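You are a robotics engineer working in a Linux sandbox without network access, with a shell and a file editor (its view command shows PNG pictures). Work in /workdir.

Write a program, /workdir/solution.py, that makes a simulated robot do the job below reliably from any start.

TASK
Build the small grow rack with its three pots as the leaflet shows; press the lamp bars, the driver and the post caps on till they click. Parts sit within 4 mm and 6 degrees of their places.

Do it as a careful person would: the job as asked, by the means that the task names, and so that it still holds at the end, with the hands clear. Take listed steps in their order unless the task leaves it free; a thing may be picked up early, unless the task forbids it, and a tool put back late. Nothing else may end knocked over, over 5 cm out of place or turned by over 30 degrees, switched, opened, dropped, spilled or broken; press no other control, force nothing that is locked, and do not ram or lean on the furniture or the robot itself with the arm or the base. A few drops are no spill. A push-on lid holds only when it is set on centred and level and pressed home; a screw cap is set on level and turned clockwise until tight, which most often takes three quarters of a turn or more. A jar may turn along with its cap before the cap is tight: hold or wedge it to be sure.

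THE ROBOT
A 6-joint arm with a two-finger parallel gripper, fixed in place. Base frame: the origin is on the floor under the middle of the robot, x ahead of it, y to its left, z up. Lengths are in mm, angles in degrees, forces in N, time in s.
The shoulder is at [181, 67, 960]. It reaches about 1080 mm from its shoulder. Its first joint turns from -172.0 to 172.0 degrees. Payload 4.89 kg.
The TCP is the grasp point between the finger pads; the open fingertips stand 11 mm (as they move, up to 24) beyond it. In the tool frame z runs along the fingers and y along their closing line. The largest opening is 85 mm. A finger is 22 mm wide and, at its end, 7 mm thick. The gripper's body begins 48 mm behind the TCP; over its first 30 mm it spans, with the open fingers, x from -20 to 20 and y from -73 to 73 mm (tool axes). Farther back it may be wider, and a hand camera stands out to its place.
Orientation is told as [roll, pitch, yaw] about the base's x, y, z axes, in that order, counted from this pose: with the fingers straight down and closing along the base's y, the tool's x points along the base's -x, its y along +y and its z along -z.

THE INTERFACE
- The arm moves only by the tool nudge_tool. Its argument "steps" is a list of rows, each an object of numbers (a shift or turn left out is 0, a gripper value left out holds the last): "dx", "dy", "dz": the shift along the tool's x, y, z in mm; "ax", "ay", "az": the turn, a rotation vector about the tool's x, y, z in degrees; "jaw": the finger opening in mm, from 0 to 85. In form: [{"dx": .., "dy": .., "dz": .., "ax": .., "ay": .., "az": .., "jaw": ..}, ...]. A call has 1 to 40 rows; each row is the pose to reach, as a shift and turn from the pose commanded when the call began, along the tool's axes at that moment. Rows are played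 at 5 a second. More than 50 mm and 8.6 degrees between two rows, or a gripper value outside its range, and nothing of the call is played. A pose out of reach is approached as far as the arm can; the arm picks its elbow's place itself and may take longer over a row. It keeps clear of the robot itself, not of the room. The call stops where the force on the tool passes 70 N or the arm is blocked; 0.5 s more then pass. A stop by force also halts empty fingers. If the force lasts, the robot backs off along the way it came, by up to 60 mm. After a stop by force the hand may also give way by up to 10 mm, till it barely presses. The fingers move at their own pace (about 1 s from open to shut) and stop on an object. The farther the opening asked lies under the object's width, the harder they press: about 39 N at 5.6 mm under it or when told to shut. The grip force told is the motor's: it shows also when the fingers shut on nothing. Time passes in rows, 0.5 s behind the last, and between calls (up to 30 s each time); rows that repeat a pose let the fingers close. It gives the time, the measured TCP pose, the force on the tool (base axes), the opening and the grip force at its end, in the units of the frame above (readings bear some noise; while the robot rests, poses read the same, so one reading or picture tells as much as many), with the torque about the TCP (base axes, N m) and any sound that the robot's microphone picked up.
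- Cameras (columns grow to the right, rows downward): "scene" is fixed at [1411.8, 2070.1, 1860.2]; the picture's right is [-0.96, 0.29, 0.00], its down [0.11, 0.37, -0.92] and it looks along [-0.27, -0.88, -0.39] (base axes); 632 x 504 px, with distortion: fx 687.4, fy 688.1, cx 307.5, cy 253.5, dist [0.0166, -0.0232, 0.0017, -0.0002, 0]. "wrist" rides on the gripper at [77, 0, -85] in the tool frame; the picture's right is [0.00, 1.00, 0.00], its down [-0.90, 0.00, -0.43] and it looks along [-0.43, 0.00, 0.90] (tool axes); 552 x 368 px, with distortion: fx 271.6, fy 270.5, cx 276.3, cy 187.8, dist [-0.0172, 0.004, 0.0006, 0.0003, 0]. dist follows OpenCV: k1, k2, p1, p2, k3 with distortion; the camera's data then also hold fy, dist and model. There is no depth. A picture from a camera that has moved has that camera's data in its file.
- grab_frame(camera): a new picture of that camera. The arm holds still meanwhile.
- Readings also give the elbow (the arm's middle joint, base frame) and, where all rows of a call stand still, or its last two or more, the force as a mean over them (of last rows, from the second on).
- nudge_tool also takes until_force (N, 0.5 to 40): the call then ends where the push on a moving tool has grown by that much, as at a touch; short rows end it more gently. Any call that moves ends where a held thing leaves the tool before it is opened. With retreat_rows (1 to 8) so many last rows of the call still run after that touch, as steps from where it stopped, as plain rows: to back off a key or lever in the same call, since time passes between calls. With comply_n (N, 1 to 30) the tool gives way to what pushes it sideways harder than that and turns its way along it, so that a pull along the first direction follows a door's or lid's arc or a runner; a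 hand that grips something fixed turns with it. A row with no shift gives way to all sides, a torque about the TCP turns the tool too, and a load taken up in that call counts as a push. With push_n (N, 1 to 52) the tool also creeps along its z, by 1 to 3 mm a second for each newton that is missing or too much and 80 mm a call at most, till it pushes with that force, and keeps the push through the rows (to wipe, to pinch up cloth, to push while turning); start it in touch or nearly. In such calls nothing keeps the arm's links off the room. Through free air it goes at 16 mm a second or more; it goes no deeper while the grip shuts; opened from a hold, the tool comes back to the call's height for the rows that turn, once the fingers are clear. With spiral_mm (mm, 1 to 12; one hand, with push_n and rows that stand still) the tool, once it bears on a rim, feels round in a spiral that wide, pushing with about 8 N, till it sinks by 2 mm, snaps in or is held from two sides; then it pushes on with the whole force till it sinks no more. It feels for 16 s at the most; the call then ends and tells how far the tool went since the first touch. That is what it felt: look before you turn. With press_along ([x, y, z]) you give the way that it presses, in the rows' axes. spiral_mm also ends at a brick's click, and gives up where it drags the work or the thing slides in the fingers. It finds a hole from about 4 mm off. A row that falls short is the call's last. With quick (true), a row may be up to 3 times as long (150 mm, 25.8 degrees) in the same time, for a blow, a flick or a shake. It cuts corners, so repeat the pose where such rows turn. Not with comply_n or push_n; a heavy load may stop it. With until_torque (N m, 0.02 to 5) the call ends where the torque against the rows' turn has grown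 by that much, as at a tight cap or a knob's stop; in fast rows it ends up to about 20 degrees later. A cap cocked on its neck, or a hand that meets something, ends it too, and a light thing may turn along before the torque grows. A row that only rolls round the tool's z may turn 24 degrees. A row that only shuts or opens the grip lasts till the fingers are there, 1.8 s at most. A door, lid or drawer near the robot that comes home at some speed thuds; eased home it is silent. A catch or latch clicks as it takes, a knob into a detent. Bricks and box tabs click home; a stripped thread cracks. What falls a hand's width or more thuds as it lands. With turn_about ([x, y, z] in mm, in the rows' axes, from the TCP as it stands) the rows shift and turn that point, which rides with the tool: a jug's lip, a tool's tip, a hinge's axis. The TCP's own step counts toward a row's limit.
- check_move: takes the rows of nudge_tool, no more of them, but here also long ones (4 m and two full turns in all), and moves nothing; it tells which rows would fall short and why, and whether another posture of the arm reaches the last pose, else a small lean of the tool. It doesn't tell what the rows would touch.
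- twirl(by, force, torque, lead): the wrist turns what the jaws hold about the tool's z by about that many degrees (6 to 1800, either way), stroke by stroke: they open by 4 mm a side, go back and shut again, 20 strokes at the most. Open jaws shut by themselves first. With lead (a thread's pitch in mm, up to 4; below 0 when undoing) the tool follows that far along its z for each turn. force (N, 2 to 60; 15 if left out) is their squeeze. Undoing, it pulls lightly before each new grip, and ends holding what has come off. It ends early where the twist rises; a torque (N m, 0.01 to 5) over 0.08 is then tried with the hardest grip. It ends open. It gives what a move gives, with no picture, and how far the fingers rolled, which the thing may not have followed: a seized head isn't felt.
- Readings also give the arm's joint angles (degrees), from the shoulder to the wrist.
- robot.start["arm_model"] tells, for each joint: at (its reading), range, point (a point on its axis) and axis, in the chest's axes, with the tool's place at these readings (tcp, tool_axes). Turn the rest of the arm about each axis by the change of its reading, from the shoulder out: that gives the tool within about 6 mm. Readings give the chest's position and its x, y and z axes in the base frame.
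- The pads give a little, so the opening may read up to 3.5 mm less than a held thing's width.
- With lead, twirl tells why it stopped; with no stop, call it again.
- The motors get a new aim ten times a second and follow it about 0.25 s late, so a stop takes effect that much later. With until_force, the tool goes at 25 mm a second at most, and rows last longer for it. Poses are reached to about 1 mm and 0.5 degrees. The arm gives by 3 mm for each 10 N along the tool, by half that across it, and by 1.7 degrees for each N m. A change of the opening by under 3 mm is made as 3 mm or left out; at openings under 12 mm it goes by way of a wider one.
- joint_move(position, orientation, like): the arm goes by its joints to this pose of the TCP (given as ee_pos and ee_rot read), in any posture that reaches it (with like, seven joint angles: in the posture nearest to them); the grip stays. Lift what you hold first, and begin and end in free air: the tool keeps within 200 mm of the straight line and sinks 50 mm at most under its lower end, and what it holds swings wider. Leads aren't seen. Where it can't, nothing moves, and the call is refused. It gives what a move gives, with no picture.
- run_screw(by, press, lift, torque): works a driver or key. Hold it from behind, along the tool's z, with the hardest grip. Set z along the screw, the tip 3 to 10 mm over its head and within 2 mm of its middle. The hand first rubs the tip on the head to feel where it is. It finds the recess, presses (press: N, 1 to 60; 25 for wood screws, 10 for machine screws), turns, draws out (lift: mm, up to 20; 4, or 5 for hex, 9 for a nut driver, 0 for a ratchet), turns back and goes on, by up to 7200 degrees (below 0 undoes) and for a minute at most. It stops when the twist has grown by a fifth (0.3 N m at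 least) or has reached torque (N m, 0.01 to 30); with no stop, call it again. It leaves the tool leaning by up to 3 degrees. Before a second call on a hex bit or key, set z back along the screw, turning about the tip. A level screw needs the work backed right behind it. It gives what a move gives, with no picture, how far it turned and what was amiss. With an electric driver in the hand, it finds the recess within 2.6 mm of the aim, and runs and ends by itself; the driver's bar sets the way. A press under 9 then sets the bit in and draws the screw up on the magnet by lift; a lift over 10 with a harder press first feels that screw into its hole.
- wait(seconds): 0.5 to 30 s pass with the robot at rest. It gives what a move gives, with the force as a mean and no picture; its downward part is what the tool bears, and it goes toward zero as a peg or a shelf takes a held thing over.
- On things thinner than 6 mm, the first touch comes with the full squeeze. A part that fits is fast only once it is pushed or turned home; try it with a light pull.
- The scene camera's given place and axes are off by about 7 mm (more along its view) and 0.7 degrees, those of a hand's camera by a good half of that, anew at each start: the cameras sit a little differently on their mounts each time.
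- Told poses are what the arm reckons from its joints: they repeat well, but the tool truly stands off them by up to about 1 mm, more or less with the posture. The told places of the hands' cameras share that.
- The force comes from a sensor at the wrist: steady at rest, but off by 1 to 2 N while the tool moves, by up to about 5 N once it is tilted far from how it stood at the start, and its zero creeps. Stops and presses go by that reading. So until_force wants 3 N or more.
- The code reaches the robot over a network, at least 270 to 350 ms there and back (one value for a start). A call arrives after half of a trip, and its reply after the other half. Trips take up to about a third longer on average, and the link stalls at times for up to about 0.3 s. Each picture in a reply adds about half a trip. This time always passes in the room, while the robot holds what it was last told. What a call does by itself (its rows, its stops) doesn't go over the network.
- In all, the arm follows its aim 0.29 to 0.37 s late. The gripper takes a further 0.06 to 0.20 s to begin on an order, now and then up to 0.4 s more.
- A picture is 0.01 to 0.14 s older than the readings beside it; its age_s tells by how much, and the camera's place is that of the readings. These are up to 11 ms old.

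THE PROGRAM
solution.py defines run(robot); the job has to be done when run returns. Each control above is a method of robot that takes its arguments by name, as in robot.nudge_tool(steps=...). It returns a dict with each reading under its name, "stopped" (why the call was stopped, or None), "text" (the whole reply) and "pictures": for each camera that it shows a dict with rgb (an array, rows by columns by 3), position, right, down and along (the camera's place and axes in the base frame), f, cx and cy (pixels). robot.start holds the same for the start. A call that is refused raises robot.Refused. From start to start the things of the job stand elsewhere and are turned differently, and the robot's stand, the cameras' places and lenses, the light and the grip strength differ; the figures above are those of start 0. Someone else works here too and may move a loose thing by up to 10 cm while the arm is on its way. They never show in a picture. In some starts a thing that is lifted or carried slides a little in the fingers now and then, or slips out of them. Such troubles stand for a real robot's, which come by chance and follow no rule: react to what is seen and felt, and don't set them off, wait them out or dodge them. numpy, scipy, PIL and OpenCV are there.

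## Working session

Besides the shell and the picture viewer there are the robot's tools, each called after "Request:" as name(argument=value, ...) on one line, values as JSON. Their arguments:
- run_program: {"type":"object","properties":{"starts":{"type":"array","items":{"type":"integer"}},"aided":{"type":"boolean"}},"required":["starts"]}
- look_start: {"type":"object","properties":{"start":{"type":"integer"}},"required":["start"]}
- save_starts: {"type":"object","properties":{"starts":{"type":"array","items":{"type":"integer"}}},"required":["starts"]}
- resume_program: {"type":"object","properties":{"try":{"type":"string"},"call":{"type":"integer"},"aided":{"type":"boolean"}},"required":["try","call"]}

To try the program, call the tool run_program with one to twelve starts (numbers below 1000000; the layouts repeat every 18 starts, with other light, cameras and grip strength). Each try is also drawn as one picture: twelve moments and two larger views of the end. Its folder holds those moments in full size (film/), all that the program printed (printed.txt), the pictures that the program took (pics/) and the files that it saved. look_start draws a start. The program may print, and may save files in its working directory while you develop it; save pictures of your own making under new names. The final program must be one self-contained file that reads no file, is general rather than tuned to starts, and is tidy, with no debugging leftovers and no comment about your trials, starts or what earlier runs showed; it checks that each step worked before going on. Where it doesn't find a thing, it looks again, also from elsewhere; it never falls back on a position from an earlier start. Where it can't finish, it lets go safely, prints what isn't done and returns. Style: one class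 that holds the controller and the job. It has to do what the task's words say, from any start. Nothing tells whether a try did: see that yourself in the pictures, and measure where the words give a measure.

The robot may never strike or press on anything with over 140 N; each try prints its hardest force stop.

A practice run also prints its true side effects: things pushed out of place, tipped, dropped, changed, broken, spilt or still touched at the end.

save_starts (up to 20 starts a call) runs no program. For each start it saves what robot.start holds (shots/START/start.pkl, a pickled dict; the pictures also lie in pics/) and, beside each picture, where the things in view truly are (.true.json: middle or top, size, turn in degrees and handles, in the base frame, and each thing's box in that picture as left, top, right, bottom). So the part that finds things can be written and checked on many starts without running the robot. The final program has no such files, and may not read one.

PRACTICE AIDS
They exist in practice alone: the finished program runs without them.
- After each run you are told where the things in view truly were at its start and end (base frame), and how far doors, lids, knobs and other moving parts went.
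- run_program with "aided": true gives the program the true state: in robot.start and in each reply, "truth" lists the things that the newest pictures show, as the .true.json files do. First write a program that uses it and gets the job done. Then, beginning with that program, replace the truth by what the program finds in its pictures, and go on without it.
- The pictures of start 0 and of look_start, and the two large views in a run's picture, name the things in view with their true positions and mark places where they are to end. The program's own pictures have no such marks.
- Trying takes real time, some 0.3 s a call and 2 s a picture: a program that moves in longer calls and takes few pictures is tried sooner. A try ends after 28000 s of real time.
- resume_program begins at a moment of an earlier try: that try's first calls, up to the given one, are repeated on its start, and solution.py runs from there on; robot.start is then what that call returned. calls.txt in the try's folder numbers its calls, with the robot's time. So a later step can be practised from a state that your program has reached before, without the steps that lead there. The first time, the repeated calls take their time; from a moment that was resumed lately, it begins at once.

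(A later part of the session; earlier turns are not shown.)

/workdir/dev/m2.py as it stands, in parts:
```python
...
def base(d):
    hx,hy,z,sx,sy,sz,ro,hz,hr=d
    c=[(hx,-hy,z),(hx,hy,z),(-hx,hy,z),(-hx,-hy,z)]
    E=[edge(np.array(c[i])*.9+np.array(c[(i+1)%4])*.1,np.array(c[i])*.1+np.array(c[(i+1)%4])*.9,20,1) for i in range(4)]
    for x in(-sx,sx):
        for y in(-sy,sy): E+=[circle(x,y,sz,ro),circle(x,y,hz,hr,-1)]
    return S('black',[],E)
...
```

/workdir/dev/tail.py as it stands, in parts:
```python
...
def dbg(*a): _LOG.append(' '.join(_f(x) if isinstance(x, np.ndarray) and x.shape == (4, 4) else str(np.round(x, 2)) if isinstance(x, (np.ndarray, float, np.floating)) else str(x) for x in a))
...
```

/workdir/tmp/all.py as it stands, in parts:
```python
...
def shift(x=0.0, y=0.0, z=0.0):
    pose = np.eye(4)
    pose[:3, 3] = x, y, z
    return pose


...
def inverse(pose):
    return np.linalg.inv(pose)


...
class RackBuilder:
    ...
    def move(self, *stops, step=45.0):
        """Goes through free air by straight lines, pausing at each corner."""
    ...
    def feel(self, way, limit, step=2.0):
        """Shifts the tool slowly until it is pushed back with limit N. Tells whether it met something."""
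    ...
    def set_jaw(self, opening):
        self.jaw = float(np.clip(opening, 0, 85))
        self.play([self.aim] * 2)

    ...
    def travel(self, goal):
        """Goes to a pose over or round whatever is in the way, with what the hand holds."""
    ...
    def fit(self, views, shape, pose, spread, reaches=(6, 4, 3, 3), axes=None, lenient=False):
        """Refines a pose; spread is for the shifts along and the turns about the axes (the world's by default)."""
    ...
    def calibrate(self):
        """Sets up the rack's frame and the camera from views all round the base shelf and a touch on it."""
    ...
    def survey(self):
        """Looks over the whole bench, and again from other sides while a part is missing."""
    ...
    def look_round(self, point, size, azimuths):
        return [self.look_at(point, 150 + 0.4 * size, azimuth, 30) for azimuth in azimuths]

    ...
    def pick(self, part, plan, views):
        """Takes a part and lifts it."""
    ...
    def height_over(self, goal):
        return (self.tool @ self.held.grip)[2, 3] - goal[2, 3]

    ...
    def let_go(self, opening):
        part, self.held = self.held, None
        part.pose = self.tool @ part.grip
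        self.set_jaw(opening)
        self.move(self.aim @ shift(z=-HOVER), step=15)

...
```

```bash
cd /workdir && cat src/d_setup.py src/e_find.py
```

```text
    # ---------------------------------------------------------------- finding the rack, calibrating the camera

    def view_pose(self, target, distance, azimuth, slant):
        """The tool's pose from which the camera looks at a point, heading azimuth and slant off straight down."""
        own_slant = angle(self.mount[:3, 2], Z)
        pose = turn(Z, azimuth) @ turn(Y, own_slant - slant) @ DOWN
        return shift(*(target - apply(pose @ self.mount, distance * Z))) @ pose

    def look_at(self, target, distance, azimuth, slant=22.0):
        """Takes a picture of a point, as nearly as asked as the arm and the room allow."""
        obstacles, balls = self.obstacles(), hand_balls(self.reading["width"])
        options = [(abs(a) / 30 + abs(s) / 10 + d / 40, distance + d, azimuth + a, slant + s)
                   for a in range(-180, 180, 15) for s in (0, -10, 10, 20, 30) for d in (0, 30, 60, 100, 150)]
        tries = 0
        for _, *option in sorted(options):
            pose = self.view_pose(target, *option)
            if self.room(pose, balls, obstacles) >= 20 and self.in_sight(target, (pose @ self.mount)[:3, 3]):
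                try:
                    self.travel(pose)
                    return self.snap()
                except self.Failed:
                    tries += 1
                    if self.reading["stopped"] or tries > 5:
                        raise
        raise self.Failed("no place to look from")

    def in_sight(self, target, eye):
        """Whether nothing stands between the camera and the surroundings of a point."""
        points = target + box(-6, 6, -6, 6, 0, 0)[::2] + 20 * (eye - target) / np.linalg.norm(eye - target)
        near = [part for part in self.parts if np.linalg.norm(apply(part.pose, part.shape.middle) - target) < 25]
        return not self.hidden(points, eye, self.obstacles(near, [])).any()

    def balance_colours(self, views):
        """Scales the colours so that the mat has its usual one."""
        pixels = np.concatenate([view.raw[view.free > 0] for view in views])
        hue, saturation, value = cv2.cvtColor(np.maximum(pixels[None], 0), cv2.COLOR_RGB2HSV)[0].T
        on_mat = (abs(hue - 215) < 17) & (abs(saturation - 0.4) < 0.2) & (value > 75)
        if on_mat.sum() > 2000:
            self.gain = MAT_COLOUR / np.median(pixels[on_mat], 0)
        for view in views:
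            self.develop(view)

    def from_above(self, view, image, area, z, cell):
        """An image of a view laid onto the level plane at z, rows along y, and where that is valid."""
        x, y = np.meshgrid(np.arange(area[0], area[1], cell), np.arange(area[2], area[3], cell))
        pixels = self.project(view, np.dstack([x, y, np.full_like(x, z, float)]))
        return self.sample(image, pixels), self.sample(view.free, pixels) > 0.9

    def spot_base(self, views):
        """The rough pose of the base shelf: a white oblong of its size with the mat round it."""
        area, cell = (-1100, 1100, -1100, 1100), 4
        white, mat = (np.max([np.multiply(*self.from_above(view, self.colour(view, name), area,
                                                           USUAL_MAT_HEIGHT + 24, cell)) for view in views], 0)
                      for name in ("white", "mat"))
        white = cv2.morphologyEx((white > 0.5).astype(np.uint8), cv2.MORPH_OPEN,
                                 cv2.getStructuringElement(cv2.MORPH_ELLIPSE, (13, 13)))
        for contour in cv2.findContours(white, cv2.RETR_EXTERNAL, cv2.CHAIN_APPROX_SIMPLE)[0]:
            middle, sides, yaw = cv2.minAreaRect(contour)
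            round_it = cv2.circle(np.zeros_like(white), tuple(map(int, middle)), 190 // cell, 1, 10)
            if (abs(np.sort(sides) * cell / [118, 245] - 1).max() < 0.25 and mat[round_it > 0].mean() > 0.3
                    and cv2.contourArea(contour) > 0.75 * np.prod(sides)):
                pose = (shift(*(np.array(middle) * cell + area[::2]), USUAL_MAT_HEIGHT)
                        @ turn(Z, yaw + 90 * (sides[1] > sides[0])))
                return pose if pose[:2, 1] @ pose[:2, 3] > 0 else pose @ turn(Z, 180)
        return None

    def find_base(self):
        """Looks about in front of the robot until the base shelf is seen."""
        views, first = [], heading(self.tool[:3, 3])
        for slant, offsets in ((47, (-10, 10, 30)), (55, (50, 20, -10, -40)), (38, (-60, -30, 0, 30, 60, 90))):
            for offset in offsets:
                self.move(turn(Z, first + offset) @ shift(480, 0, USUAL_MAT_HEIGHT + 295)
                          @ turn(Y, angle(self.mount[:3, 2], Z) - slant) @ DOWN)
                views.append(self.snap())
            self.balance_colours(views)
            pose = self.spot_base(views)
            if pose is not None:
                pose, met = self.fit(views, SHAPES["base"], pose, (15, 15, 15, 0.01, 0.01, 4), (14, 10, 6, 4, 3))
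                if met > 0.3:
                    return pose
        raise self.Failed("the base shelf is nowhere to be seen")

    def fit_mount(self, views, height_spread):
        """Fits the camera's mount and the base shelf's pose together; the rack's frame follows the latter."""
        def model(numbers, view):
            return shift(*numbers[:3]) @ turn(Z, numbers[3]), view.pose @ shift(*numbers[4:7]) @ turn(numbers[7:])

        numbers, met = self.adjust(views, SHAPES["base"], model, (10, 10, height_spread, 3, 5, 5, 5, 0.6, 0.6, 0.6),
                                   (12, 8, 5, 3, 3, 2))
        self.world = inverse(shift(*numbers[:3]) @ turn(Z, numbers[3])) @ self.world
        self.mount_error = self.mount_error @ shift(*numbers[4:7]) @ turn(numbers[7:])
        for view in views:
            self.develop(view)
        return met

    def calibrate(self):
        """Sets up the rack's frame and the camera from views all round the base shelf and a touch on it."""
        self.world = inverse(self.find_base())
        views = [self.look_at(np.array([x, y, 24.0]), distance, azimuth, slant)
                 for x, y, distance, azimuth, slant in (
                     (0, 0, 260, 90, 25), (0, 0, 250, 180, 22), (0, 10, 200, 120, 10), (0, 0, 200, 60, 40),
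                     (0, 0, 250, 0, 22), (0, 0, 190, 90, 25))]
        self.fit_mount(views, 10)
        self.set_jaw(0)
        above = self.view_pose(np.zeros(3), 100, 90, angle(self.mount[:3, 2], Z))
        above[:3, 3] = 0, 0, 24 + tip_length(0) + 12
        self.travel(above)
        if not self.feel(-22 * Z, 4, 0.6):
            raise self.Failed("the base shelf isn't where it was seen")
        error = self.tool[2, 3] - tip_length(0) - 24
        self.move(shift(z=60) @ self.aim)
        self.set_jaw(85)
        self.world = shift(z=-error) @ self.world
        self.finger_margin = 7
        for view in views:
            self.develop(view)
        if self.fit_mount(views, 0.2) < 0.5:
            raise self.Failed("the camera can't be calibrated on the base shelf")

    # ---------------------------------------------------------------- finding the parts

    def mosaic(self, views, images, z, cell):
        """Images laid onto the bench's plan at height z, each spot taken from the cameras most nearly over it."""
        x, y = np.meshgrid(np.arange(*PLAN[:2], cell), np.arange(*PLAN[2:], cell))
        total, weights = 0.0, 1e-12
        for view, image in zip(views, images):
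            laid, valid = self.from_above(view, image, PLAN, z, cell)
            weight = valid / (1 + ((x - view.pose[0, 3]) ** 2 + (y - view.pose[1, 3]) ** 2) / 100 ** 2) ** 4
            total, weights = total + np.atleast_3d(laid) * weight[..., None], weights + weight[..., None]
        return (total / weights).astype(np.float32)

    def spot_long(self, views, shape, cell=2.0):
        """Rough poses of a long part, from how its plan matches the edges that are seen from above."""
        z, by_colour = shape.plan[0, 2], not len(shape.edges)
        plan = self.mosaic(views, [self.colour(v, shape.colour) if by_colour else v.rgb for v in views], z - 2, cell)
        slopes = np.atleast_3d(cv2.Sobel(plan, -1, 1, 0) + 1j * cv2.Sobel(plan, -1, 0, 1)) / 8
        field = slopes[..., 0] if by_colour else (slopes ** 2).sum(2)
        field = gaussian_filter(field / (abs(field) + (0.15 if by_colour else 60)), 1.0)
        spectrum = fft2(field.astype(np.complex64), (384, 768))
        best, yaws = np.zeros(field.shape), np.zeros(field.shape)
        for yaw in np.arange(0, 180, 1.5):
            points, along = apply(turn(Z, yaw), shape.plan[:, :3]), apply(turn(Z, yaw), shape.plan[:, 3:6])
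            template = np.zeros(spectrum.shape, np.complex64)
            columns, rows = np.round(points[:, :2] / cell).astype(int).T
            np.add.at(template, (rows, columns), (1j * along[:, 0] - along[:, 1]) ** (1 if by_colour else 2))
            score = ifft2(spectrum * fft2(template).conj()).real[:len(field), :field.shape[1]] / len(points)
            best, yaws = np.maximum(best, score), np.where(score > best, yaw, yaws)
        rows, columns = np.nonzero((best == maximum_filter(best, 7)) & (best > 0.12))
        poses = []
        for k in np.argsort(-best[rows, columns])[:40]:
            x, y = PLAN[0] + cell * columns[k], PLAN[2] + cell * rows[k]
            poses.append(self.set_down(shape, shift(x, y) @ turn(Z, yaws[rows[k], columns[k]])))
        return poses

    def spot_small(self, views, shape):
        """Rough poses of a small part, from the patches of its colour."""
        found = []
        for view in views:
            fit = self.colour(view, shape.colour) * view.free
            mask = cv2.morphologyEx((fit > 0.5).astype(np.uint8), cv2.MORPH_CLOSE, np.ones((5, 5), np.uint8))
            _, _, stats, middles = cv2.connectedComponentsWithStats(mask)
            for pixels, middle in zip(stats[1:, cv2.CC_STAT_AREA], middles[1:]):
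                place = self.drop(view, middle, shape.height / 2)
                area = pixels * (np.linalg.norm(place - view.pose[:3, 3]) / view.lens[0, 0]) ** 2
                if shape.area[0] < area < shape.area[1] and self.on_bench(place):
                    found += [max((self.slide(view, shape, self.set_down(shape, shift(*place) @ attitude))
                                   for attitude in group), key=lambda item: item[0]) for group in shape.attitudes]
        return [pose for score, pose in sorted(found, key=lambda item: -item[0]) if score > 0.15]

    def slide(self, view, shape, pose):
        """Shifts a pose level to where its silhouette matches the shape's colour best. Gives the match too."""
        middle = apply(pose, shape.middle)
        mask = self.paint(view, pose, shape.solids).astype(np.float32)
        left, top, width, height = cv2.boundingRect(mask.astype(np.uint8))
        if width == 0:
            return 0.0, pose
        pad, reach = 8, max(width, height) // 2
        mask = np.pad(mask[top:top + height, left:left + width], pad)
        kernel = mask - cv2.GaussianBlur(mask, (0, 0), 2.5)
        image = np.pad(self.colour(view, shape.colour), pad + reach)
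        scores = cv2.matchTemplate(image[top:top + len(mask) + 2 * reach, left:left + mask.shape[1] + 2 * reach],
                                   kernel, cv2.TM_CCORR) / np.sum(kernel * mask)
        _, score, _, at = cv2.minMaxLoc(scores)
        return score, shift(*(self.drop(view, self.project(view, middle) + at - reach, middle[2]) - middle)) @ pose

    @staticmethod
    def on_bench(place):
        return BENCH[0] < place[0] < BENCH[1] and BENCH[2] - 5 < place[1] < BENCH[3]

    @staticmethod
    def ground(points):
        """The height of the bench, the mat or the bars' rests under some points."""
        x, y = points[..., 0], points[..., 1]
        on_mat = (MAT[0] < x) & (x < MAT[1]) & (MAT[2] < y) & (y < MAT[3])
        return np.where(on_mat, np.where((abs(abs(x) - 58) < 6) & (abs(y + 159) < 42), 7.0, 0.0), BENCH_LEVEL)

    def set_down(self, shape, pose):
        """A pose moved up or down until the part just bears on what is under it."""
        points = apply(pose, shape.hull)
        return shift(z=np.max(self.ground(points) - points[:, 2])) @ pose

    def seeing(self, views, point, most=3):
        """The views that show a point, the nearest first."""
        views = [view for view in views if self.sample(view.free, self.project(view, [[point]]))[0, 0] > 0.9]
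        return sorted(views, key=lambda view: np.linalg.norm(view.pose[:3, 3] - point))[:most]

    def vacant(self, shape, pose):
        """Whether a part could lie there: on the bench, and not inside anything else."""
        middle = apply(pose, shape.middle)
        core = np.pad(apply(pose, shape.core), ((0, 0), (0, 1)))
        return self.on_bench(middle) and self.clearance(core, self.obstacles(extra=[])) > 0

    def candidates(self, views, shape, most, near=None):
        """Poses in which the views show a kind of part, the best first; only those near a point if one is given."""
        if shape.colour is None:
            rough = [shift(x, y) for x, y in HOLDER]
        else:
            rough = (self.spot_small if shape.area else self.spot_long)(views, shape)
        fits = []
        for pose in rough:
            middle = apply(pose, shape.middle)
            known = any(np.linalg.norm(other[:3, 3] - pose[:3, 3]) < 2 for other, _ in fits)
            if (len(fits) < most and not known and self.vacant(shape, pose)
                    and (near is None or np.linalg.norm(middle - near) < 25)):
                spread = (6, 6, 3, 2, 2, 6) if shape.colour else (0.01,) * 6
                fits.append(self.fit(self.seeing(views, middle), shape, pose, spread, (7, 4, 3, 3)))
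        dbg('candidates', *[x for f in sorted(fits, key=lambda item: -item[1])[:most // 8 + 2] for x in f])
        return [pose for pose, met in sorted(fits, key=lambda item: -item[1]) if met > shape.sure]

    def detect(self, views, name):
        """Adds the parts of a kind that the views show and that aren't known yet."""
        shape = SHAPES[name]
        for pose in self.candidates(views, shape, 8 * self.lacking(name)) if self.lacking(name) else ():
            if self.lacking(name) and self.vacant(shape, pose):
                self.add_part(name, pose)

    def add_part(self, name, pose, built_in=False):
        self.parts.append(SimpleNamespace(name=name, shape=SHAPES[name], pose=pose, grip=None, built_in=built_in))
        return self.parts[-1]

    def lacking(self, name):
        return PARTS[name] - sum(part.name == name for part in self.parts)

    def forget(self, *parts):
        self.parts = [part for part in self.parts if not any(part is other for other in parts)]

    def survey(self):
        """Looks over the whole bench, and again from other sides while a part is missing."""
        self.uncharted = UNCHARTED
        views = [self.look_at(np.array([x, -90.0, 0]), 360, 90, 18) for x in (-420, -210, 0, 210, 420)]
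        self.background = self.map_background(views)
        self.forget(*(part for part in self.parts if not part.built_in))
        for looks in ((), *FURTHER_LOOKS):
            if any(self.lacking(name) for name in PARTS):
                views += [self.look_at(np.array([x, y, 0.0]), 320, azimuth, 25) for x, y, azimuth in looks]
                for name in PARTS:
                    self.detect(views, name)
        self.uncharted = []

    def map_background(self, views):
        """Blocks for the leaflet and the cloth, from where broad white begins behind the mat."""
        cell = 4
        white = self.mosaic(views, [self.colour(view, "white") for view in views], BENCH_LEVEL, cell)[..., 0] > 0.6
        white[:(MAT[3] + 8 - PLAN[2]) // cell] = False
        white = cv2.morphologyEx(white.astype(np.uint8), cv2.MORPH_CLOSE, np.ones((3, 3), np.uint8))
        white = cv2.morphologyEx(white, cv2.MORPH_OPEN, np.ones((5, 9), np.uint8))
        blocks = [block(*BENCH[:2], 250, 440, 0, 330)]
        for column in range(0, white.shape[1], 10):
            rows = np.nonzero(white[:, column:column + 10].any(1))[0]
            if len(rows):
                x, y = PLAN[0] + column * cell, PLAN[2] + rows[0] * cell
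                blocks += [block(x, x + 10 * cell, y + back, 440, BENCH_LEVEL, top)
                           for back, top in ((0, 35), (18, 110), (58, 330))]
        return blocks
```

```bash
cd /workdir && cat src/f_handle.py src/g_job.py src/z_run.py; cat dev/tail.py dev/job.py dev/build.sh dev/lg.sh dev/ed.py dev/fits.py dev/off.py dev/det.py
```

```text
    # ---------------------------------------------------------------- measuring a part

    def look_round(self, point, size, azimuths):
        return [self.look_at(point, 150 + 0.4 * size, azimuth, 30) for azimuth in azimuths]

    def inspect(self, part):
        """Finds a loose part anew in close pictures, which it gives back."""
        shape, middle = part.shape, apply(part.pose, part.shape.middle)
        if part.name == "post":
            views = self.look_round(apply(part.pose, 150 * Z), 100, (20, 160))
            pose, met = self.fit(views, shape, part.pose, (0.2, 0.2, 0.2, 0.1, 0.1, 0.01), (3, 3))
            dbg('POST', pose, met)
            return views
        views = self.look_round(middle, np.ptp(shape.hull[:, 0]), (35, 145))
        self.forget(part)
        poses = self.candidates(views, shape, 6, middle)
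        if not poses:
            raise self.Failed(f"the {part.name} isn't where it was seen")
        self.parts.append(part)
        part.pose = poses[0]
        self.refine(part, views)
        return views

    def refine(self, part, views):
        """Fits a loose part's pose; one that stands on level ground is taken to stand level."""
        shape = part.shape
        pose, met = self.fit(views, shape, part.pose, (3, 3, 3, 8, 8, 4), (6, 4, 3, 3))
        points = apply(pose, shape.hull)
        if angle(pose[:3, 2], Z) < 5 and np.ptp(self.ground(points[shape.hull[:, 2] < 1])) == 0:
            level = self.set_down(shape, shift(*pose[:3, 3]) @ turn(Z, heading(pose[:3, 0])))
            pose, met = self.fit(views, shape, level, (2, 2, 0.3, 0.05, 0.05, 2), (4, 3, 3))
        part.pose = pose

    def review_grip(self):
        """Measures how the held part sits in the fingers, where it may have slid or swung."""
        part, view = self.held, self.snap()
        if abs(self.reading["width"] - part.width) > 2:
            raise self.Failed(f"the {part.name} has slipped")

        def fitted(change, spread, reaches):
            pose, met = self.fit([view], part.shape, view.tool @ change @ part.grip, spread, reaches, view.tool, True)
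            return met, inverse(view.tool) @ pose

        met, grip = fitted(np.eye(4), (1.5, 0.5, 1.5, 1, 2, 0.5), (6, 4, 3, 3))
        dbg('GRIP', part.name, grip[:3, 3] - part.grip[:3, 3], rotation_vector(grip @ inverse(part.grip)), met)
        if met < 0.75:
            pads = shift(z=tip_length(part.width) - 6)
            changes = [shift(z=down) @ pads @ turn(Y, swing) @ inverse(pads) for down in (0, 4, 9)
                       for swing in (0, -6, 6, -14, 14)]
            other = max((fitted(change, (4, 0.5, 4, 4, 6, 1), (14, 9, 6, 4, 3, 3)) for change in changes),
                        key=lambda item: item[0])
            dbg('GRIP wide', part.name, other[1][:3, 3] - part.grip[:3, 3], rotation_vector(other[1] @ inverse(part.grip)), other[0])
            if other[0] > met + 0.12:
                met, grip = other
        part.grip = grip

    # ---------------------------------------------------------------- choosing a grip

    def strain(self, pose, width, obstacles, lift):
        """The cost of taking or leaving something with the tool at a pose, and the opening to do it with."""
        best = np.inf, None
        if pose[2, 2] > -0.4 or any(self.posture(end) is None
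                                    for end in (pose, pose @ shift(z=-HOVER), shift(z=lift) @ pose)):
            return best
        for gap in (8, 5, 3):
            opening = min(width + 2 * gap, 85)
            balls = np.vstack([hand_balls(width), hand_balls(opening), carry(shift(z=-20), hand_balls(opening))])
            gaps = self.gaps(np.vstack([carry(pose, balls), self.posture(pose)]), obstacles)
            if gaps.min() > 0.5:
                cost = (angle(pose[:3, 2], -Z) / 15 + (8 - gap) / 4 + 2 * ramp(gaps.min(), 3, 0)
                        + np.sum(ramp(gaps, 8, 0) ** 2) / 10 + abs(heading(pose[:3, 0]) % 360 - 270) / 200)
                best = min(best, (cost, opening))
        return best

    def best_turn(self, shape, poses, grip, obstacles, lift):
        """Of some poses of a part and their like-looking turns, the best for a grip: cost, opening and pose."""
        options = [pose @ like for pose in poses for like in shape.turns]
        return min(((*self.strain(pose @ grip.pose, grip.width, obstacles, lift), pose) for pose in options),
                   key=lambda option: option[0])

    def plan(self, part, grips, goals, lift):
        """The best grip that takes a part from where it is to one of some goals, or None."""
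        obstacles, best = self.obstacles([part]), None
        for grip in sorted(grips, key=lambda grip: grip.cost):
            if best and best.cost < grip.cost:
                break
            cost, opening, start = self.best_turn(part.shape, [part.pose], grip, obstacles, 40)
            if cost < np.inf:
                more, release, end = self.best_turn(part.shape, goals, grip, obstacles, lift)
                if grip.cost + cost + more < (best.cost if best else np.inf):
                    best = SimpleNamespace(cost=grip.cost + cost + more, grip=grip, start=start, opening=opening,
                                           end=end, release=release)
        return best

    # ---------------------------------------------------------------- taking and leaving

    def pick(self, part, plan, views):
        """Takes a part and lifts it."""
        self.set_jaw(plan.opening)
        self.travel(plan.start @ plan.grip.pose @ shift(z=-HOVER))
        view = self.snap()
        pose, met = self.fit([view], part.shape, plan.start, (2, 2, 0.3, 0.1, 0.1, 1), (6, 3, 3))
        dbg('HOVER', part.name, plan.start, pose, met)
        target = plan.start @ plan.grip.pose
        self.move(target @ shift(z=-38), step=20)
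        if self.feel(target[:3, 3] - self.aim[:3, 3], 6, 4):
            self.move(self.aim @ shift(z=-HOVER), step=20)
            raise self.Failed(f"the fingers met something on their way to the {part.name}")
        self.set_jaw(0)
        if abs(self.reading["width"] - plan.grip.width + 1) > 4:
            raise self.Failed(f"the fingers missed the {part.name}")
        grip = inverse(self.tool) @ plan.start
        nominal = inverse(plan.grip.pose)
        part.grip = shift(grip[0, 3] - nominal[0, 3], 0, grip[2, 3] - nominal[2, 3]) @ nominal
        self.held, part.width = part, self.reading["width"]
        self.move(shift(z=40) @ self.aim, step=8)
        self.review_grip()

    def height_over(self, goal):
        return (self.tool @ self.held.grip)[2, 3] - goal[2, 3]

    def insert(self, goal, entry, click=False):
        """Lowers the held part into its place; entry is the height over it at which it may meet a rim."""
        part = self.held
        self.travel(shift(z=entry + 25) @ goal @ inverse(part.grip))
        for x, y in PROBES:
            self.review_grip()
            self.move(shift(x, y, entry + 6) @ goal @ inverse(part.grip), step=10)
            self.feel(-(entry + 12) * Z, 6, 1.5)
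            dbg('DOWN', part.name, inverse(goal) @ self.tool @ part.grip)
            if click:
                self.feel(-20 * Z, 35, 1)
                dbg('PRESS', part.name, inverse(goal) @ self.tool @ part.grip)
                self.move(self.tool)
            elif 3 < self.height_over(goal) < entry - 4:
                self.feel(-(self.height_over(goal) + 6) * Z, 14, 1.5)
                dbg('DOWN2', part.name, inverse(goal) @ self.tool @ part.grip)
            if self.height_over(goal) < 3:
                return
            self.move(shift(z=entry + 8 - self.height_over(goal)) @ self.aim, step=8)
        raise self.Failed(f"the {part.name} won't go into its place")

    def let_go(self, opening):
        part, self.held = self.held, None
        part.pose = self.tool @ part.grip
        self.set_jaw(opening)
        self.move(self.aim @ shift(z=-HOVER), step=15)

    # ---------------------------------------------------------------- the job

    def loose(self, name):
        return [part for part in self.parts if part.name == name and not part.built_in]

    def recover(self):
        self.held = None
        self.set_jaw(self.reading["width"] + 10)
        self.move(shift(z=40) @ self.aim)
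        self.survey()

    def build_in(self, name, *args):
        for _ in range(2):
            try:
                return self.try_build_in(name, *args)
            except self.Failed as trouble:
                dbg('TROUBLE', trouble); print(name, trouble)
                self.recover()
        raise self.Failed(name)

    def try_build_in(self, name, goal, entry, click=False):
        part = min(self.loose(name), key=lambda part: np.linalg.norm(part.pose[:2, 3] - goal[:2, 3]))
        dbg('=====', name, part.pose, goal)
        self.set_jaw(85)
        views = self.inspect(part)
        plan = self.plan(part, part.shape.grips, [goal], entry + 25)
        dbg('PLAN', plan.cost, plan.grip.pose, plan.start, plan.end, plan.opening, plan.release)
        self.pick(part, plan, views)
        self.insert(plan.end, entry, click)
        self.let_go(plan.release)
        part.built_in = True
        self.set_jaw(85)
        top = apply(part.pose, part.shape.height * Z)
        views = self.look_round(top, np.ptp(part.shape.hull[:, 0]), (35, 145))
        pose, met = self.fit(views, part.shape, part.pose, (2, 2, 2, 2, 2, 2), (6, 4, 3, 3))
        if name == "post": pose, met = self.fit(views, part.shape, goal, (.6, .6, 1, .4, .4, .01), (6, 4, 3, 3)); dbg('TOP', apply(pose, 175 * Z))
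        dbg('BASE', *self.fit(views, self.base.shape, self.base.pose, (2, 2, .2, .05, .05, 1)))
        dbg('CHECK', name, part.pose, pose, met)
        part.pose = pose
        return part

    def build(self):
        self.calibrate()
        self.survey()
        for part in self.parts: dbg('part', part.name, part.pose)
        tray = self.build_in("tray", shift(z=24), 6)
        for name, x in (("kale pot", -74), ("shiso pot", 0), ("radish pot", 74)):
            self.build_in(name, shift(x, 0, 28), 20)
        posts = [self.build_in("post", shift(x, y, 6), 27) for x, y in SOCKETS]
        for post in posts:
            self.build_in("collar", post.pose @ shift(z=137), 38)
        frame = self.build_in("frame", shift(z=6 + 140.5), 35)
        level = frame.pose if frame.pose[0, 0] > 0 else frame.pose @ turn(Z, 180)
        for y in (36, -36):
            self.build_in("bar", level @ shift(0, y, 19), 6, True)
        self.build_in("driver", level @ shift(z=19), 6, True)
        for post in posts:
            self.build_in("cap", post.pose @ shift(z=175 - 14), 14, True)

def run(robot):
    RackBuilder(robot).build()


# ================= development only
import pickle as _pk, traceback as _tb, time as _time
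_LOG = []; _FITS = []
def _f(T): return f"[{T[0,3]:.1f} {T[1,3]:.1f} {T[2,3]:.1f}|{' '.join('%.1f' % a for a in Rotation.from_matrix(T[:3,:3]).as_euler('xyz', degrees=True))}]"
def dbg(*a): _LOG.append(' '.join(_f(x) if isinstance(x, np.ndarray) and x.shape == (4, 4) else str(np.round(x, 2)) if isinstance(x, (np.ndarray, float, np.floating)) else str(x) for x in a))
class _Rec:
    def __init__(s, robot): s.r = robot; s.start = robot.start; s.Refused = robot.Refused; s.n = 0; s.b = None; s.views = {}
    def __getattr__(s, name):
        def call(**k):
            r = getattr(s.r, name)(**k); s.n += 1
            if name == 'grab_frame': dbg(f'  #{s.n} pic')
            elif 'ee_pos' in r:
                s.b.reading = r
                extra = [l.replace("the commanded pose now lies on the row's line, as far along as the tool got", '').replace('the force on the tool changed by as much as was asked', 'FORCE') for l in r['text'].splitlines() if not l.startswith(('t:', 'ee_', 'wrist_f', 'torque', 'width', 'gripper_f', 'joint', 'elbow', 'chest', 'mean', 'joints allow'))]
                dbg(f'  #{s.n} t{r["t"]} n{len(k.get("steps", ()))}', {a: b for a, b in k.items() if a not in ('steps', 'press_along')} or '', s.b.tool @ DOWN, 'w', r['width'], 'g', r['gripper_force'], 'F', s.b.force.round(1), *extra)
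            return r
        return call
def run(robot):
    rec = _Rec(robot); b = rec.b = RackBuilder(rec); t0 = _time.process_time()
    snap, fit = b.snap, b.fit
    def snap2():
        v = snap(); v.n = rec.n; rec.views[v.n] = (v.opening, b.world.copy(), b.mount_error.copy(), b.gain.copy(), [(p.name, p.pose.copy(), p.built_in) for p in b.parts], b.held and (b.held.name, b.held.grip.copy())); return v
    def fit2(views, shape, pose, *a, **k):
        r = fit(views, shape, pose, *a, **k)
        _FITS.append((rec.n, [v.n for v in views], [n for n in SHAPES if SHAPES[n] is shape][0], pose.copy(), r[0].copy(), r[1], a, k)); return r
    b.snap, b.fit = snap2, fit2
    try:
        job(b, rec)
    except Exception:
        dbg(_tb.format_exc()); print(_tb.format_exc()[-300:])
    finally:
        dbg('cpu', _time.process_time() - t0); dbg('WORLD', repr(b.world.tolist()))
        open('log.txt', 'w').write('\n'.join(_LOG))
        _pk.dump(dict(views=rec.views, fits=_FITS, mount=b.mount, links=b.links, world=b.world, background=b.background), open('rec.pkl', 'wb'))
def job(b, rec):
    b.build()
#!/bin/bash
# dev/build.sh [final|jobfile]
cd /workdir
if [ "$1" = final ]; then cat src/[a-z]_*.py | grep -v '^ *dbg(' > solution.py
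else cat src/[a-z]_*.py dev/tail.py ${1:-dev/job.py} > solution.py; fi
python3 -c "import solution"
#!/bin/bash
# dev/lg.sh RUN [pattern]
grep -E "^(${2:-=====|GRIP|DOWN|SPIRAL|PRESS|CHECK|TROUBLE|TOP|BASE})|sound" /workdir/runs/$1*/log.txt | cut -c1-${3:-150}
import os
os.chdir('/workdir/src')
def sub(f,old,new):
    s=open(f).read(); assert old in s,(f,old); open(f,'w').write(s.replace(old,new))
def between(f,a,b,new):
    s=open(f).read(); i=s.index(a); j=s.index(b,i+1) if b else len(s); open(f,'w').write(s[:i]+new+s[j:])
# dev/fits.py RUN "n1,n2,.." [size cols]: the last fit that used each picture, as a crop ("n!" = whole picture)
exec(open('dev/off.py').read())
b,view,R=reopen(sys.argv[1]); size=int(sys.argv[3]) if len(sys.argv)>3 else 260; ims=[]
for w in sys.argv[2].split(','):
    n=int(w.strip('!')); v=view(n); fs=[f for f in R['fits'] if n in f[1]]
    it=[(SHAPES[fs[-1][2]],fs[-1][4])] if fs else [(SHAPES[v.held[0]],v.tool@v.held[1])] if v.held else []
    if '!' in w or not it: im=overlay(b,v,it,1)
    else:
        sh,P=it[0]; im=crop(b,v,it,apply(P,sh.middle if sh.height<100 else 150*Z),max(np.ptp(sh.hull[:,0])*.6,min(sh.height,60))+8,size)
    cv2.putText(im,f"{n} {fs[-1][5]:.2f}" if fs else str(n),(3,14),0,.5,(0,255,255),1); ims.append(im)
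geo.sheet(ims,int(sys.argv[4]) if len(sys.argv)>4 else 5)
import sys,glob,pickle,time
sys.path.insert(0,'/workdir/dev')
import geo
src=''.join(open(f).read() for f in sorted(glob.glob('/workdir/src/[a-y]_*.py')))
exec(compile(src,'/workdir/tmp/all.py','exec')); open('/workdir/tmp/all.py','w').write(src)
def _f(T): return f"[{T[0,3]:.1f} {T[1,3]:.1f} {T[2,3]:.1f}|{' '.join('%.1f' % a for a in Rotation.from_matrix(T[:3,:3]).as_euler('xyz', degrees=True))}]"
def fmt(*a): return ' '.join(_f(x) if isinstance(x, np.ndarray) and x.shape == (4, 4) else str(np.round(x, 2)) if isinstance(x, (np.ndarray, float,np.floating)) else str(x) for x in a)
VERB=[0]
def dbg(*a):
    if VERB[0]: print(fmt(*a))
NM={'drip tray':'tray','tapered collar':'collar','lamp frame':'frame','lamp bar':'bar','clip-on driver':'driver','chrome post':'post','post cap':'cap'}
def load(n):
    d=pickle.load(open(f'/workdir/data/s{n}.pkl','rb')); st=pickle.load(open(f'/workdir/shots/{n}/start.pkl','rb'))
    b=RackBuilder(SimpleNamespace(start=st))
    vs=[b.make_view(s['pic'],85) for s in d]
    for v,s in zip(vs,d): v.name=s['name']
    b.balance_colours(vs[:4])
    o=d[4]['o']; c=o+(-215*geo.U+130*geo.V); W=shift(c[0],c[1],748)@turn(Z,-135)
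    b.world=inverse(W); b.finger_margin=7
    for v in vs: b.develop(v)
    b.fit_mount(vs[5:8]+vs[9:13],0.2); b.fit_mount(vs[5:8]+vs[9:13],0.2)
    for v in vs: b.develop(v)
    tr={}
    for t in d[4]['all']+[t for s in d for t in (s['truth'] or [])]:
        tr[(t['name'],tuple(t['centre']))]=t
    truth=[SimpleNamespace(name=NM.get(t['name'],t['name']),c=apply(b.world,t['centre']),yaw=(t['yaw']+135+180)%360-180,tilt=t['tilt'],z=np.array(t['foot_top_z'])-748) for t in tr.values()]
    b.uncharted=[]
    return b,vs,truth
def mosaic(b,vs,z,area=(-560,560,-300,260),cell=1.0,img=None):
    acc=0;w=0
    for v in vs:
        im,ok=b.from_above(v,v.rgb if img is None else img(v),area,z,cell)
        x,y=np.meshgrid(np.arange(area[0],area[1],cell),np.arange(area[2],area[3],cell))
        k=ok/(1+((x-v.pose[0,3])**2+(y-v.pose[1,3])**2)/100**2)**4
        acc=acc+im.reshape(*k.shape,-1)*k[...,None]; w=w+k[...,None]
    return np.clip(acc/(w+1e-12),0,255).astype(np.uint8)[::-1,:,::-1]
def overlay(b,v,items,scale=2):
    im=cv2.resize(np.clip(v.rgb,0,255).astype(np.uint8)[:,:,::-1],None,fx=scale,fy=scale,interpolation=cv2.INTER_CUBIC).copy()
    for shape,pose in items:
        pts=b.outline(v,pose,shape)[0]
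        for p in (b.project(v,apply(pose,pts))+.5)*scale-.5:
            if abs(p).max()<5000: cv2.circle(im,tuple(np.round(p).astype(int)),1 if scale>1 else 0,(0,0,255),-1)
    return im
def crop(b,v,items,centre,half,size=300):
    c=b.project(v,np.array(centre,float)); r=half*v.lens[0,0]/np.linalg.norm(v.pose[:3,3]-centre); s=size/2/r
    M=np.array([[s,0,size/2-s*c[0]],[0,s,size/2-s*c[1]]])
    im=cv2.warpAffine(np.clip((v.rgb/255)**.75*255,0,255).astype(np.uint8)[:,:,::-1].copy(),M,(size,size),flags=cv2.INTER_CUBIC)
    for shape,pose in items:
        for p in b.project(v,apply(pose,b.outline(v,pose,shape)[0]))@M[:,:2].T+M[:,2]:
            if abs(p).max()<5000: cv2.circle(im,tuple(np.round(p).astype(int)),1,(0,0,255),-1)
    return im
import json
def run_dir(k):
    return sorted(glob.glob(f'/workdir/runs/{k}*' if '_' in str(k) or str(k).isdigit() else k))[-1]
def reopen(k):
    """-> builder, view(n), rec of a dev run"""
    d=run_dir(k); R=pickle.load(open(d+'/rec.pkl','rb')); st=pickle.load(open('/workdir/shots/0/start.pkl','rb'))
    b=RackBuilder(SimpleNamespace(start=st)); b.mount=R['mount']; b.links=R['links']; b.world=R['world']; b.finger_margin=7
    b.background=R['background']; b.uncharted=[]; cache={}
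    def view(n,state=False):
        op,W,b.mount_error,b.gain,parts,held=R['views'][n]; b.world=W
        b.parts=[SimpleNamespace(name=a,shape=SHAPES[a],pose=p,built_in=c,grip=None) for a,p,c in parts]
        if n not in cache:
            f=sorted(glob.glob(d+'/pics/*_wrist.json'),key=lambda f:int(f.split('/')[-1].split('_')[0]))[1+sorted(R['views']).index(n)]
            p=json.load(open(f)); p['rgb']=cv2.imread(f[:-4]+'png')[:,:,::-1].copy()
            cache[n]=b.make_view(p,op); cache[n].n=n; cache[n].held=held
        return cache[n]
    return b,view,R
exec(open('dev/off.py').read())
VERB[0]=len(sys.argv)>2
ims=[]
for n in eval(sys.argv[1]):
    b,vs,tr=load(n); sv=vs[4:9]; t0=time.time()
    b.fixtures=STATION+b.map_background(sv)
    b.parts=[SimpleNamespace(name='post',shape=SHAPES['post'],pose=shift(x,y)) for x,y in HOLDER]
    o=f'{n}:'
    for name,c in PARTS.items():
        b.detect(sv,name,c); ps=[p for p in b.parts if p.name==name]
        if len(ps)<c: o+=f' {name} MISSING{c-len(ps)}'
        for p in ps:
            ts=[t for t in tr if t.name==name]
            m=apply(p.pose,p.shape.middle)
            if name=='cap':
                o+=f' cap({m[0]:.0f},{m[1]:.0f}'+(',lying)' if p.pose[2,2]<.8 else ')'); continue
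            t=min(ts,key=lambda t:np.linalg.norm(t.c-m)); e=np.linalg.norm((t.c-m)[:2])
            per=360/len(p.shape.turns) if p.shape.turns else 1
            ey=(heading(p.pose[:3,0])-t.yaw+per/2)%per-per/2
            if e>4 or abs(ey)>3: o+=f' {name} ERR {e:.1f} {ey:.0f}'
    print(o,f'{time.time()-t0:.1f}s')
    im=mosaic(b,sv,10,(-640,640,-300,260),2.0).copy()
    for p in b.parts:
        for q in apply(p.pose,p.shape.hull): cv2.circle(im,(int((q[0]+640)/2),int((260-q[1])/2)),0,(0,0,255),-1)
    for P,h,r in b.fixtures[len(STATION):]:
        if P[2,3]<30: cv2.line(im,(int((P[0,3]-h[0]+640)/2),int((260-P[1,3]+h[1])/2)),(int((P[0,3]+h[0]+640)/2),int((260-P[1,3]+h[1])/2)),(255,0,255))
    ims.append(im)
geo.sheet(ims,2)
```

View /workdir/start0/pics/000_scene.png

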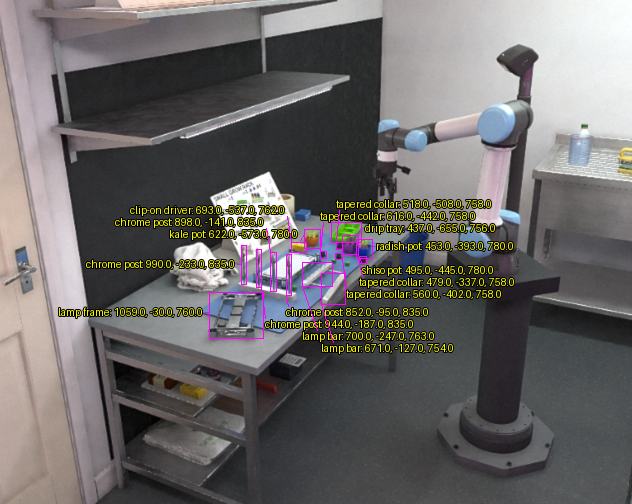

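```bash
cd /workdir && ls runs && dev/lg.sh 013 "=====|GRIP|DOWN|PRESS|CHECK|TROUBLE|TOP|BASE|POST" 140 | sed -n '1,200p' | awk '/post/{f=1} f' | head -80; ls runs/013*/ 
```

```text
002_start1
003_start0
004_start0
005_start6
006_start0
006_start1
006_start2
006_start3
006_start4
006_start5
006_start6
006_start7
006_start8
007_start10
007_start11
007_start12
007_start13
007_start14
007_start15
007_start16
007_start17
007_start9
008_start6
009_start6
010_start3
011_start3
012_start3
013_start3
===== post [-215.0 65.0 0.0|0.0 -0.0 -0.0] [135.0 62.0 6.0|0.0 0.0 0.0]
POST [-215.0 64.7 -0.0|0.0 0.0 -0.0] 0.69
GRIP post [ 0.96 -0.11  0.68] [0.17 0.17 0.  ] 0.92
GRIP post [-0.19 -0.47  0.42] [ 0.09  0.09 -0.01] 0.87
DOWN post [0.5 -0.4 -1.1|-0.2 0.1 -0.0]
TOP [134.87  62.8  179.13]
BASE [-0.7 0.2 -0.1|-0.0 0.0 0.0] 0.91
CHECK post [135.4 62.5 4.9|-0.2 0.1 90.0] [134.5 62.7 4.1|-0.0 0.1 -0.0] 0.76
===== post [-215.0 -65.0 0.0|-0.0 0.0 -0.0] [135.0 -62.0 6.0|0.0 0.0 0.0]
POST [-215.0 -65.2 -0.1|-0.0 -0.0 -0.0] 0.67
GRIP post [ 3.15 -0.27 -0.31] [0.15 1.31 0.01] 0.83
GRIP post [1.63 1.09 0.98] [-0.69  0.5   0.01] 0.81
DOWN post [1.0 0.1 17.2|-0.1 -0.1 0.2]
DOWN2 post [1.4 0.1 17.1|-0.1 -0.2 0.2]
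GRIP post [-1.41  0.85  0.11] [-0.31 -0.77  0.01] 0.78
DOWN post [0.9 0.5 17.1|0.2 -0.2 -0.3]
DOWN2 post [1.5 0.4 17.1|0.2 -0.3 -0.3]
GRIP post [3.82 0.43 0.67] [0.03 1.08 0.  ] 0.85
DOWN post [0.2 -1.2 16.3|-0.1 0.0 0.3]
DOWN2 post [1.3 -1.6 16.4|-0.2 -0.1 0.3]
GRIP post [-2.11  2.09  0.33] [-0.78 -1.67  0.02] 0.84
DOWN post [0.5 2.2 15.9|0.0 0.1 -0.1]
DOWN2 post [0.8 2.4 15.9|0.1 0.1 -0.1]
GRIP post [ 3.48 -0.84  0.17] [ 0.35  1.59 -0.01] 0.85
DOWN post [2.4 0.9 15.6|0.1 -0.3 -0.1]
DOWN2 post [3.1 0.7 15.5|0.2 -0.3 -0.1]
GRIP post [2.   0.18 1.05] [-0.1   0.61  0.  ] 0.83
DOWN post [-1.4 -0.1 14.4|-0.1 0.0 -0.1]
DOWN2 post [-0.3 0.4 14.4|-0.0 -0.1 -0.1]
TROUBLE the post won't go into its place
===== post [-215.0 -65.0 0.0|-0.0 -0.0 -0.0] [135.0 -62.0 6.0|0.0 0.0 0.0]
POST [-215.0 -65.1 0.0|-0.0 0.0 -0.0] 0.33
TROUBLE the fingers missed the post
calls.txt
film
film.png
log.txt
pics
printed.txt
rec.pkl
solution.py
```

```bash
cd /workdir && awk '/^===== post/{n++} n==2' runs/013*/log.txt | sed -n '8,42p' | cut -c1-170; tail -3 runs/013*/calls.txt | cut -c1-200
```

```text
PLAN 0.0 [-0.0 0.0 167.1|180.0 0.0 180.0] [-215.0 -65.0 0.0|0.0 0.0 90.0] [135.0 -62.0 6.0|0.0 0.0 90.0] 28 28
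  #192 t436.7 n2  [-203.3 -66.2 236.8|-0.1 -4.4 175.0] w 27.7 g 0.2 F [ 0.9  2.1 -0. ]
  #193 t440.3 n13  [-214.6 -65.1 226.7|0.3 -0.1 90.1] w 27.7 g 0.1 F [ 0.7  1.  -0.3]
  #194 pic
HOVER post [-215.0 -65.0 0.0|0.0 0.0 90.0] [-214.7 -66.5 -0.0|-0.0 -0.0 90.0] 0.85
  #195 t442.4 n3  [-214.7 -64.8 205.3|-0.1 0.2 90.1] w 27.7 g 0.1 F [1.7 1.1 0.8]
  #196 t445.4 n10 {'until_force': 6} [-214.9 -64.6 167.3|-0.1 0.2 90.1] w 27.7 g 0.2 F [0.5 1.6 0.3]
  #197 t447.5 n2  [-214.9 -64.6 167.5|-0.1 0.2 90.1] w 12.9 g 28.7 F [0.6 1.8 0.3]
  #198 t449.9 n7  [-215.1 -65.3 207.1|-0.1 0.2 90.1] w 12.9 g 18.8 F [ 0.3  0.9 -1.2]
  #199 pic
GRIP post [ 3.15 -0.27 -0.31] [0.15 1.31 0.01] 0.83
  #200 t454.8 n17  [134.8 -62.5 225.7|-0.1 -1.3 90.2] w 12.9 g 28.7 F [ 0.5  1.6 -0.4]
  #201 pic
GRIP post [1.63 1.09 0.98] [-0.69  0.5   0.01] 0.81
  #202 t456.9 n3  [134.2 -62.5 206.9|-0.5 -1.7 90.3] w 12.9 g 29.3 F [-0.   0.8 -0.3]
  #203 t460.7 n27 {'until_force': 6} [133.9 -62.0 191.4|-0.6 -1.9 90.2] w 12.9 g 29.1 F [0.2 1.3 1. ] stopped in row 15: FORCE; 
DOWN post [1.0 0.1 17.2|-0.1 -0.1 0.2]
  #204 t462.8 n16 {'until_force': 14} [134.0 -61.9 191.3|-0.6 -2.0 90.2] w 12.9 g 29.1 F [0.3 1.9 0.7] stopped in row 7: FORCE; 
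DOWN2 post [1.4 0.1 17.1|-0.1 -0.2 0.2]
  #205 t464.6 n4  [133.9 -62.7 209.1|-0.6 -1.8 90.2] w 12.9 g 28.7 F [ 0.9  0.5 -0.6]
  #206 pic
GRIP post [-1.41  0.85  0.11] [-0.31 -0.77  0.01] 0.78
  #207 t466.6 n2  [134.2 -61.7 207.2|-0.7 -1.2 89.7] w 12.9 g 28.9 F [ 0.4  1.1 -0.1]
  #208 t470.4 n27 {'until_force': 6} [134.1 -61.4 191.4|-0.7 -1.2 89.7] w 12.9 g 29.0 F [1.3 1.3 1. ] stopped in row 15: FORCE; 
DOWN post [0.9 0.5 17.1|0.2 -0.2 -0.3]
  #209 t472.5 n16 {'until_force': 14} [134.2 -61.1 191.4|-0.7 -1.3 89.7] w 12.9 g 28.4 F [1.2 1.6 2.1] stopped in row 7: FORCE; 
DOWN2 post [1.5 0.4 17.1|0.2 -0.3 -0.3]
  #210 t474.4 n4  [133.9 -62.2 208.7|-0.7 -1.1 89.7] w 12.9 g 28.9 F [ 1.4  1.  -0.9]
  #211 pic
GRIP post [3.82 0.43 0.67] [0.03 1.08 0.  ] 0.85
  #212 t476.3 n2  [136.0 -61.5 208.7|-0.6 -2.2 90.4] w 12.9 g 29.4 F [-0.6  0.4 -0.8]
  #213 t480.2 n27 {'until_force': 6} [135.6 -61.0 191.4|-0.9 -2.1 90.4] w 12.9 g 29.2 F [ 0.2  1.3 -0.3] stopped in row 16: FORCE; 
DOWN post [0.2 -1.2 16.3|-0.1 0.0 0.3]
  #214 t482.4 n15 {'until_force': 14} [135.8 -60.1 191.5|-1.0 -2.2 90.4] w 12.9 g 28.6 F [0.6 1.1 0.9] stopped in row 7: FORCE; 
DOWN2 post [1.3 -1.6 16.4|-0.2 -0.1 0.3]
279 617.2 s grab_frame
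280 623.5 s nudge_tool
281 623.9 s grab_frame
```

```bash
cd /workdir && cat > dev/job_post.py <<'EOF'
def job(b, rec):
    b.calibrate(); b.survey()
    part = [p for p in b.parts if p.name == 'post' and abs(p.pose[1, 3] + 65) < 3][0]
    goal = shift(135, -62, 6)
    plan = b.plan(part, part.shape.grips, [goal], 50)
    b.review_grip = lambda: None
    b.pick(part, plan, [])
    G = inverse(part.grip)
    b.travel(shift(z=50) @ plan.end @ G)
    def down(dx, dy):
        b.move(shift(dx, dy, 32) @ plan.end @ G, step=10)
        b.feel(-38 * Z, 6, 1.5)
        h = b.height_over(goal)
        dbg('DOWN', dx, dy, inverse(goal) @ b.tool @ part.grip, b.force, b.reading['torque'])
        return h
    def up():
        b.move(shift(z=34 - b.height_over(goal)) @ b.aim, step=8)
    def regrip():
        h = down(0, 0)
        if h < 20:
            b.set_jaw(18); b.move(plan.end @ G, step=5); b.set_jaw(0)
        up()
    regrip()
    for dx, dy in [(1, 0), (2, 0), (3, 0), (4, 0), (6, 0), (-1, 0), (-2, 0), (-3, 0), (-4, 0), (-6, 0),
                   (0, 1), (0, 2), (0, 3), (0, 4), (0, 6), (0, -1), (0, -2), (0, -3), (0, -4), (0, -6)]:
        down(dx, dy); up(); regrip()
    down(0, 0); b.let_go(28)
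    b.set_jaw(85)
    views = b.look_round(np.array([135, -62, 24.]), 20, (35, 145))
    dbg('BASE', *b.fit(views, b.base.shape, b.base.pose, (2, 2, .2, .05, .05, 1)))
EOF
dev/build.sh dev/job_post.py
```

```text
(no output)
```

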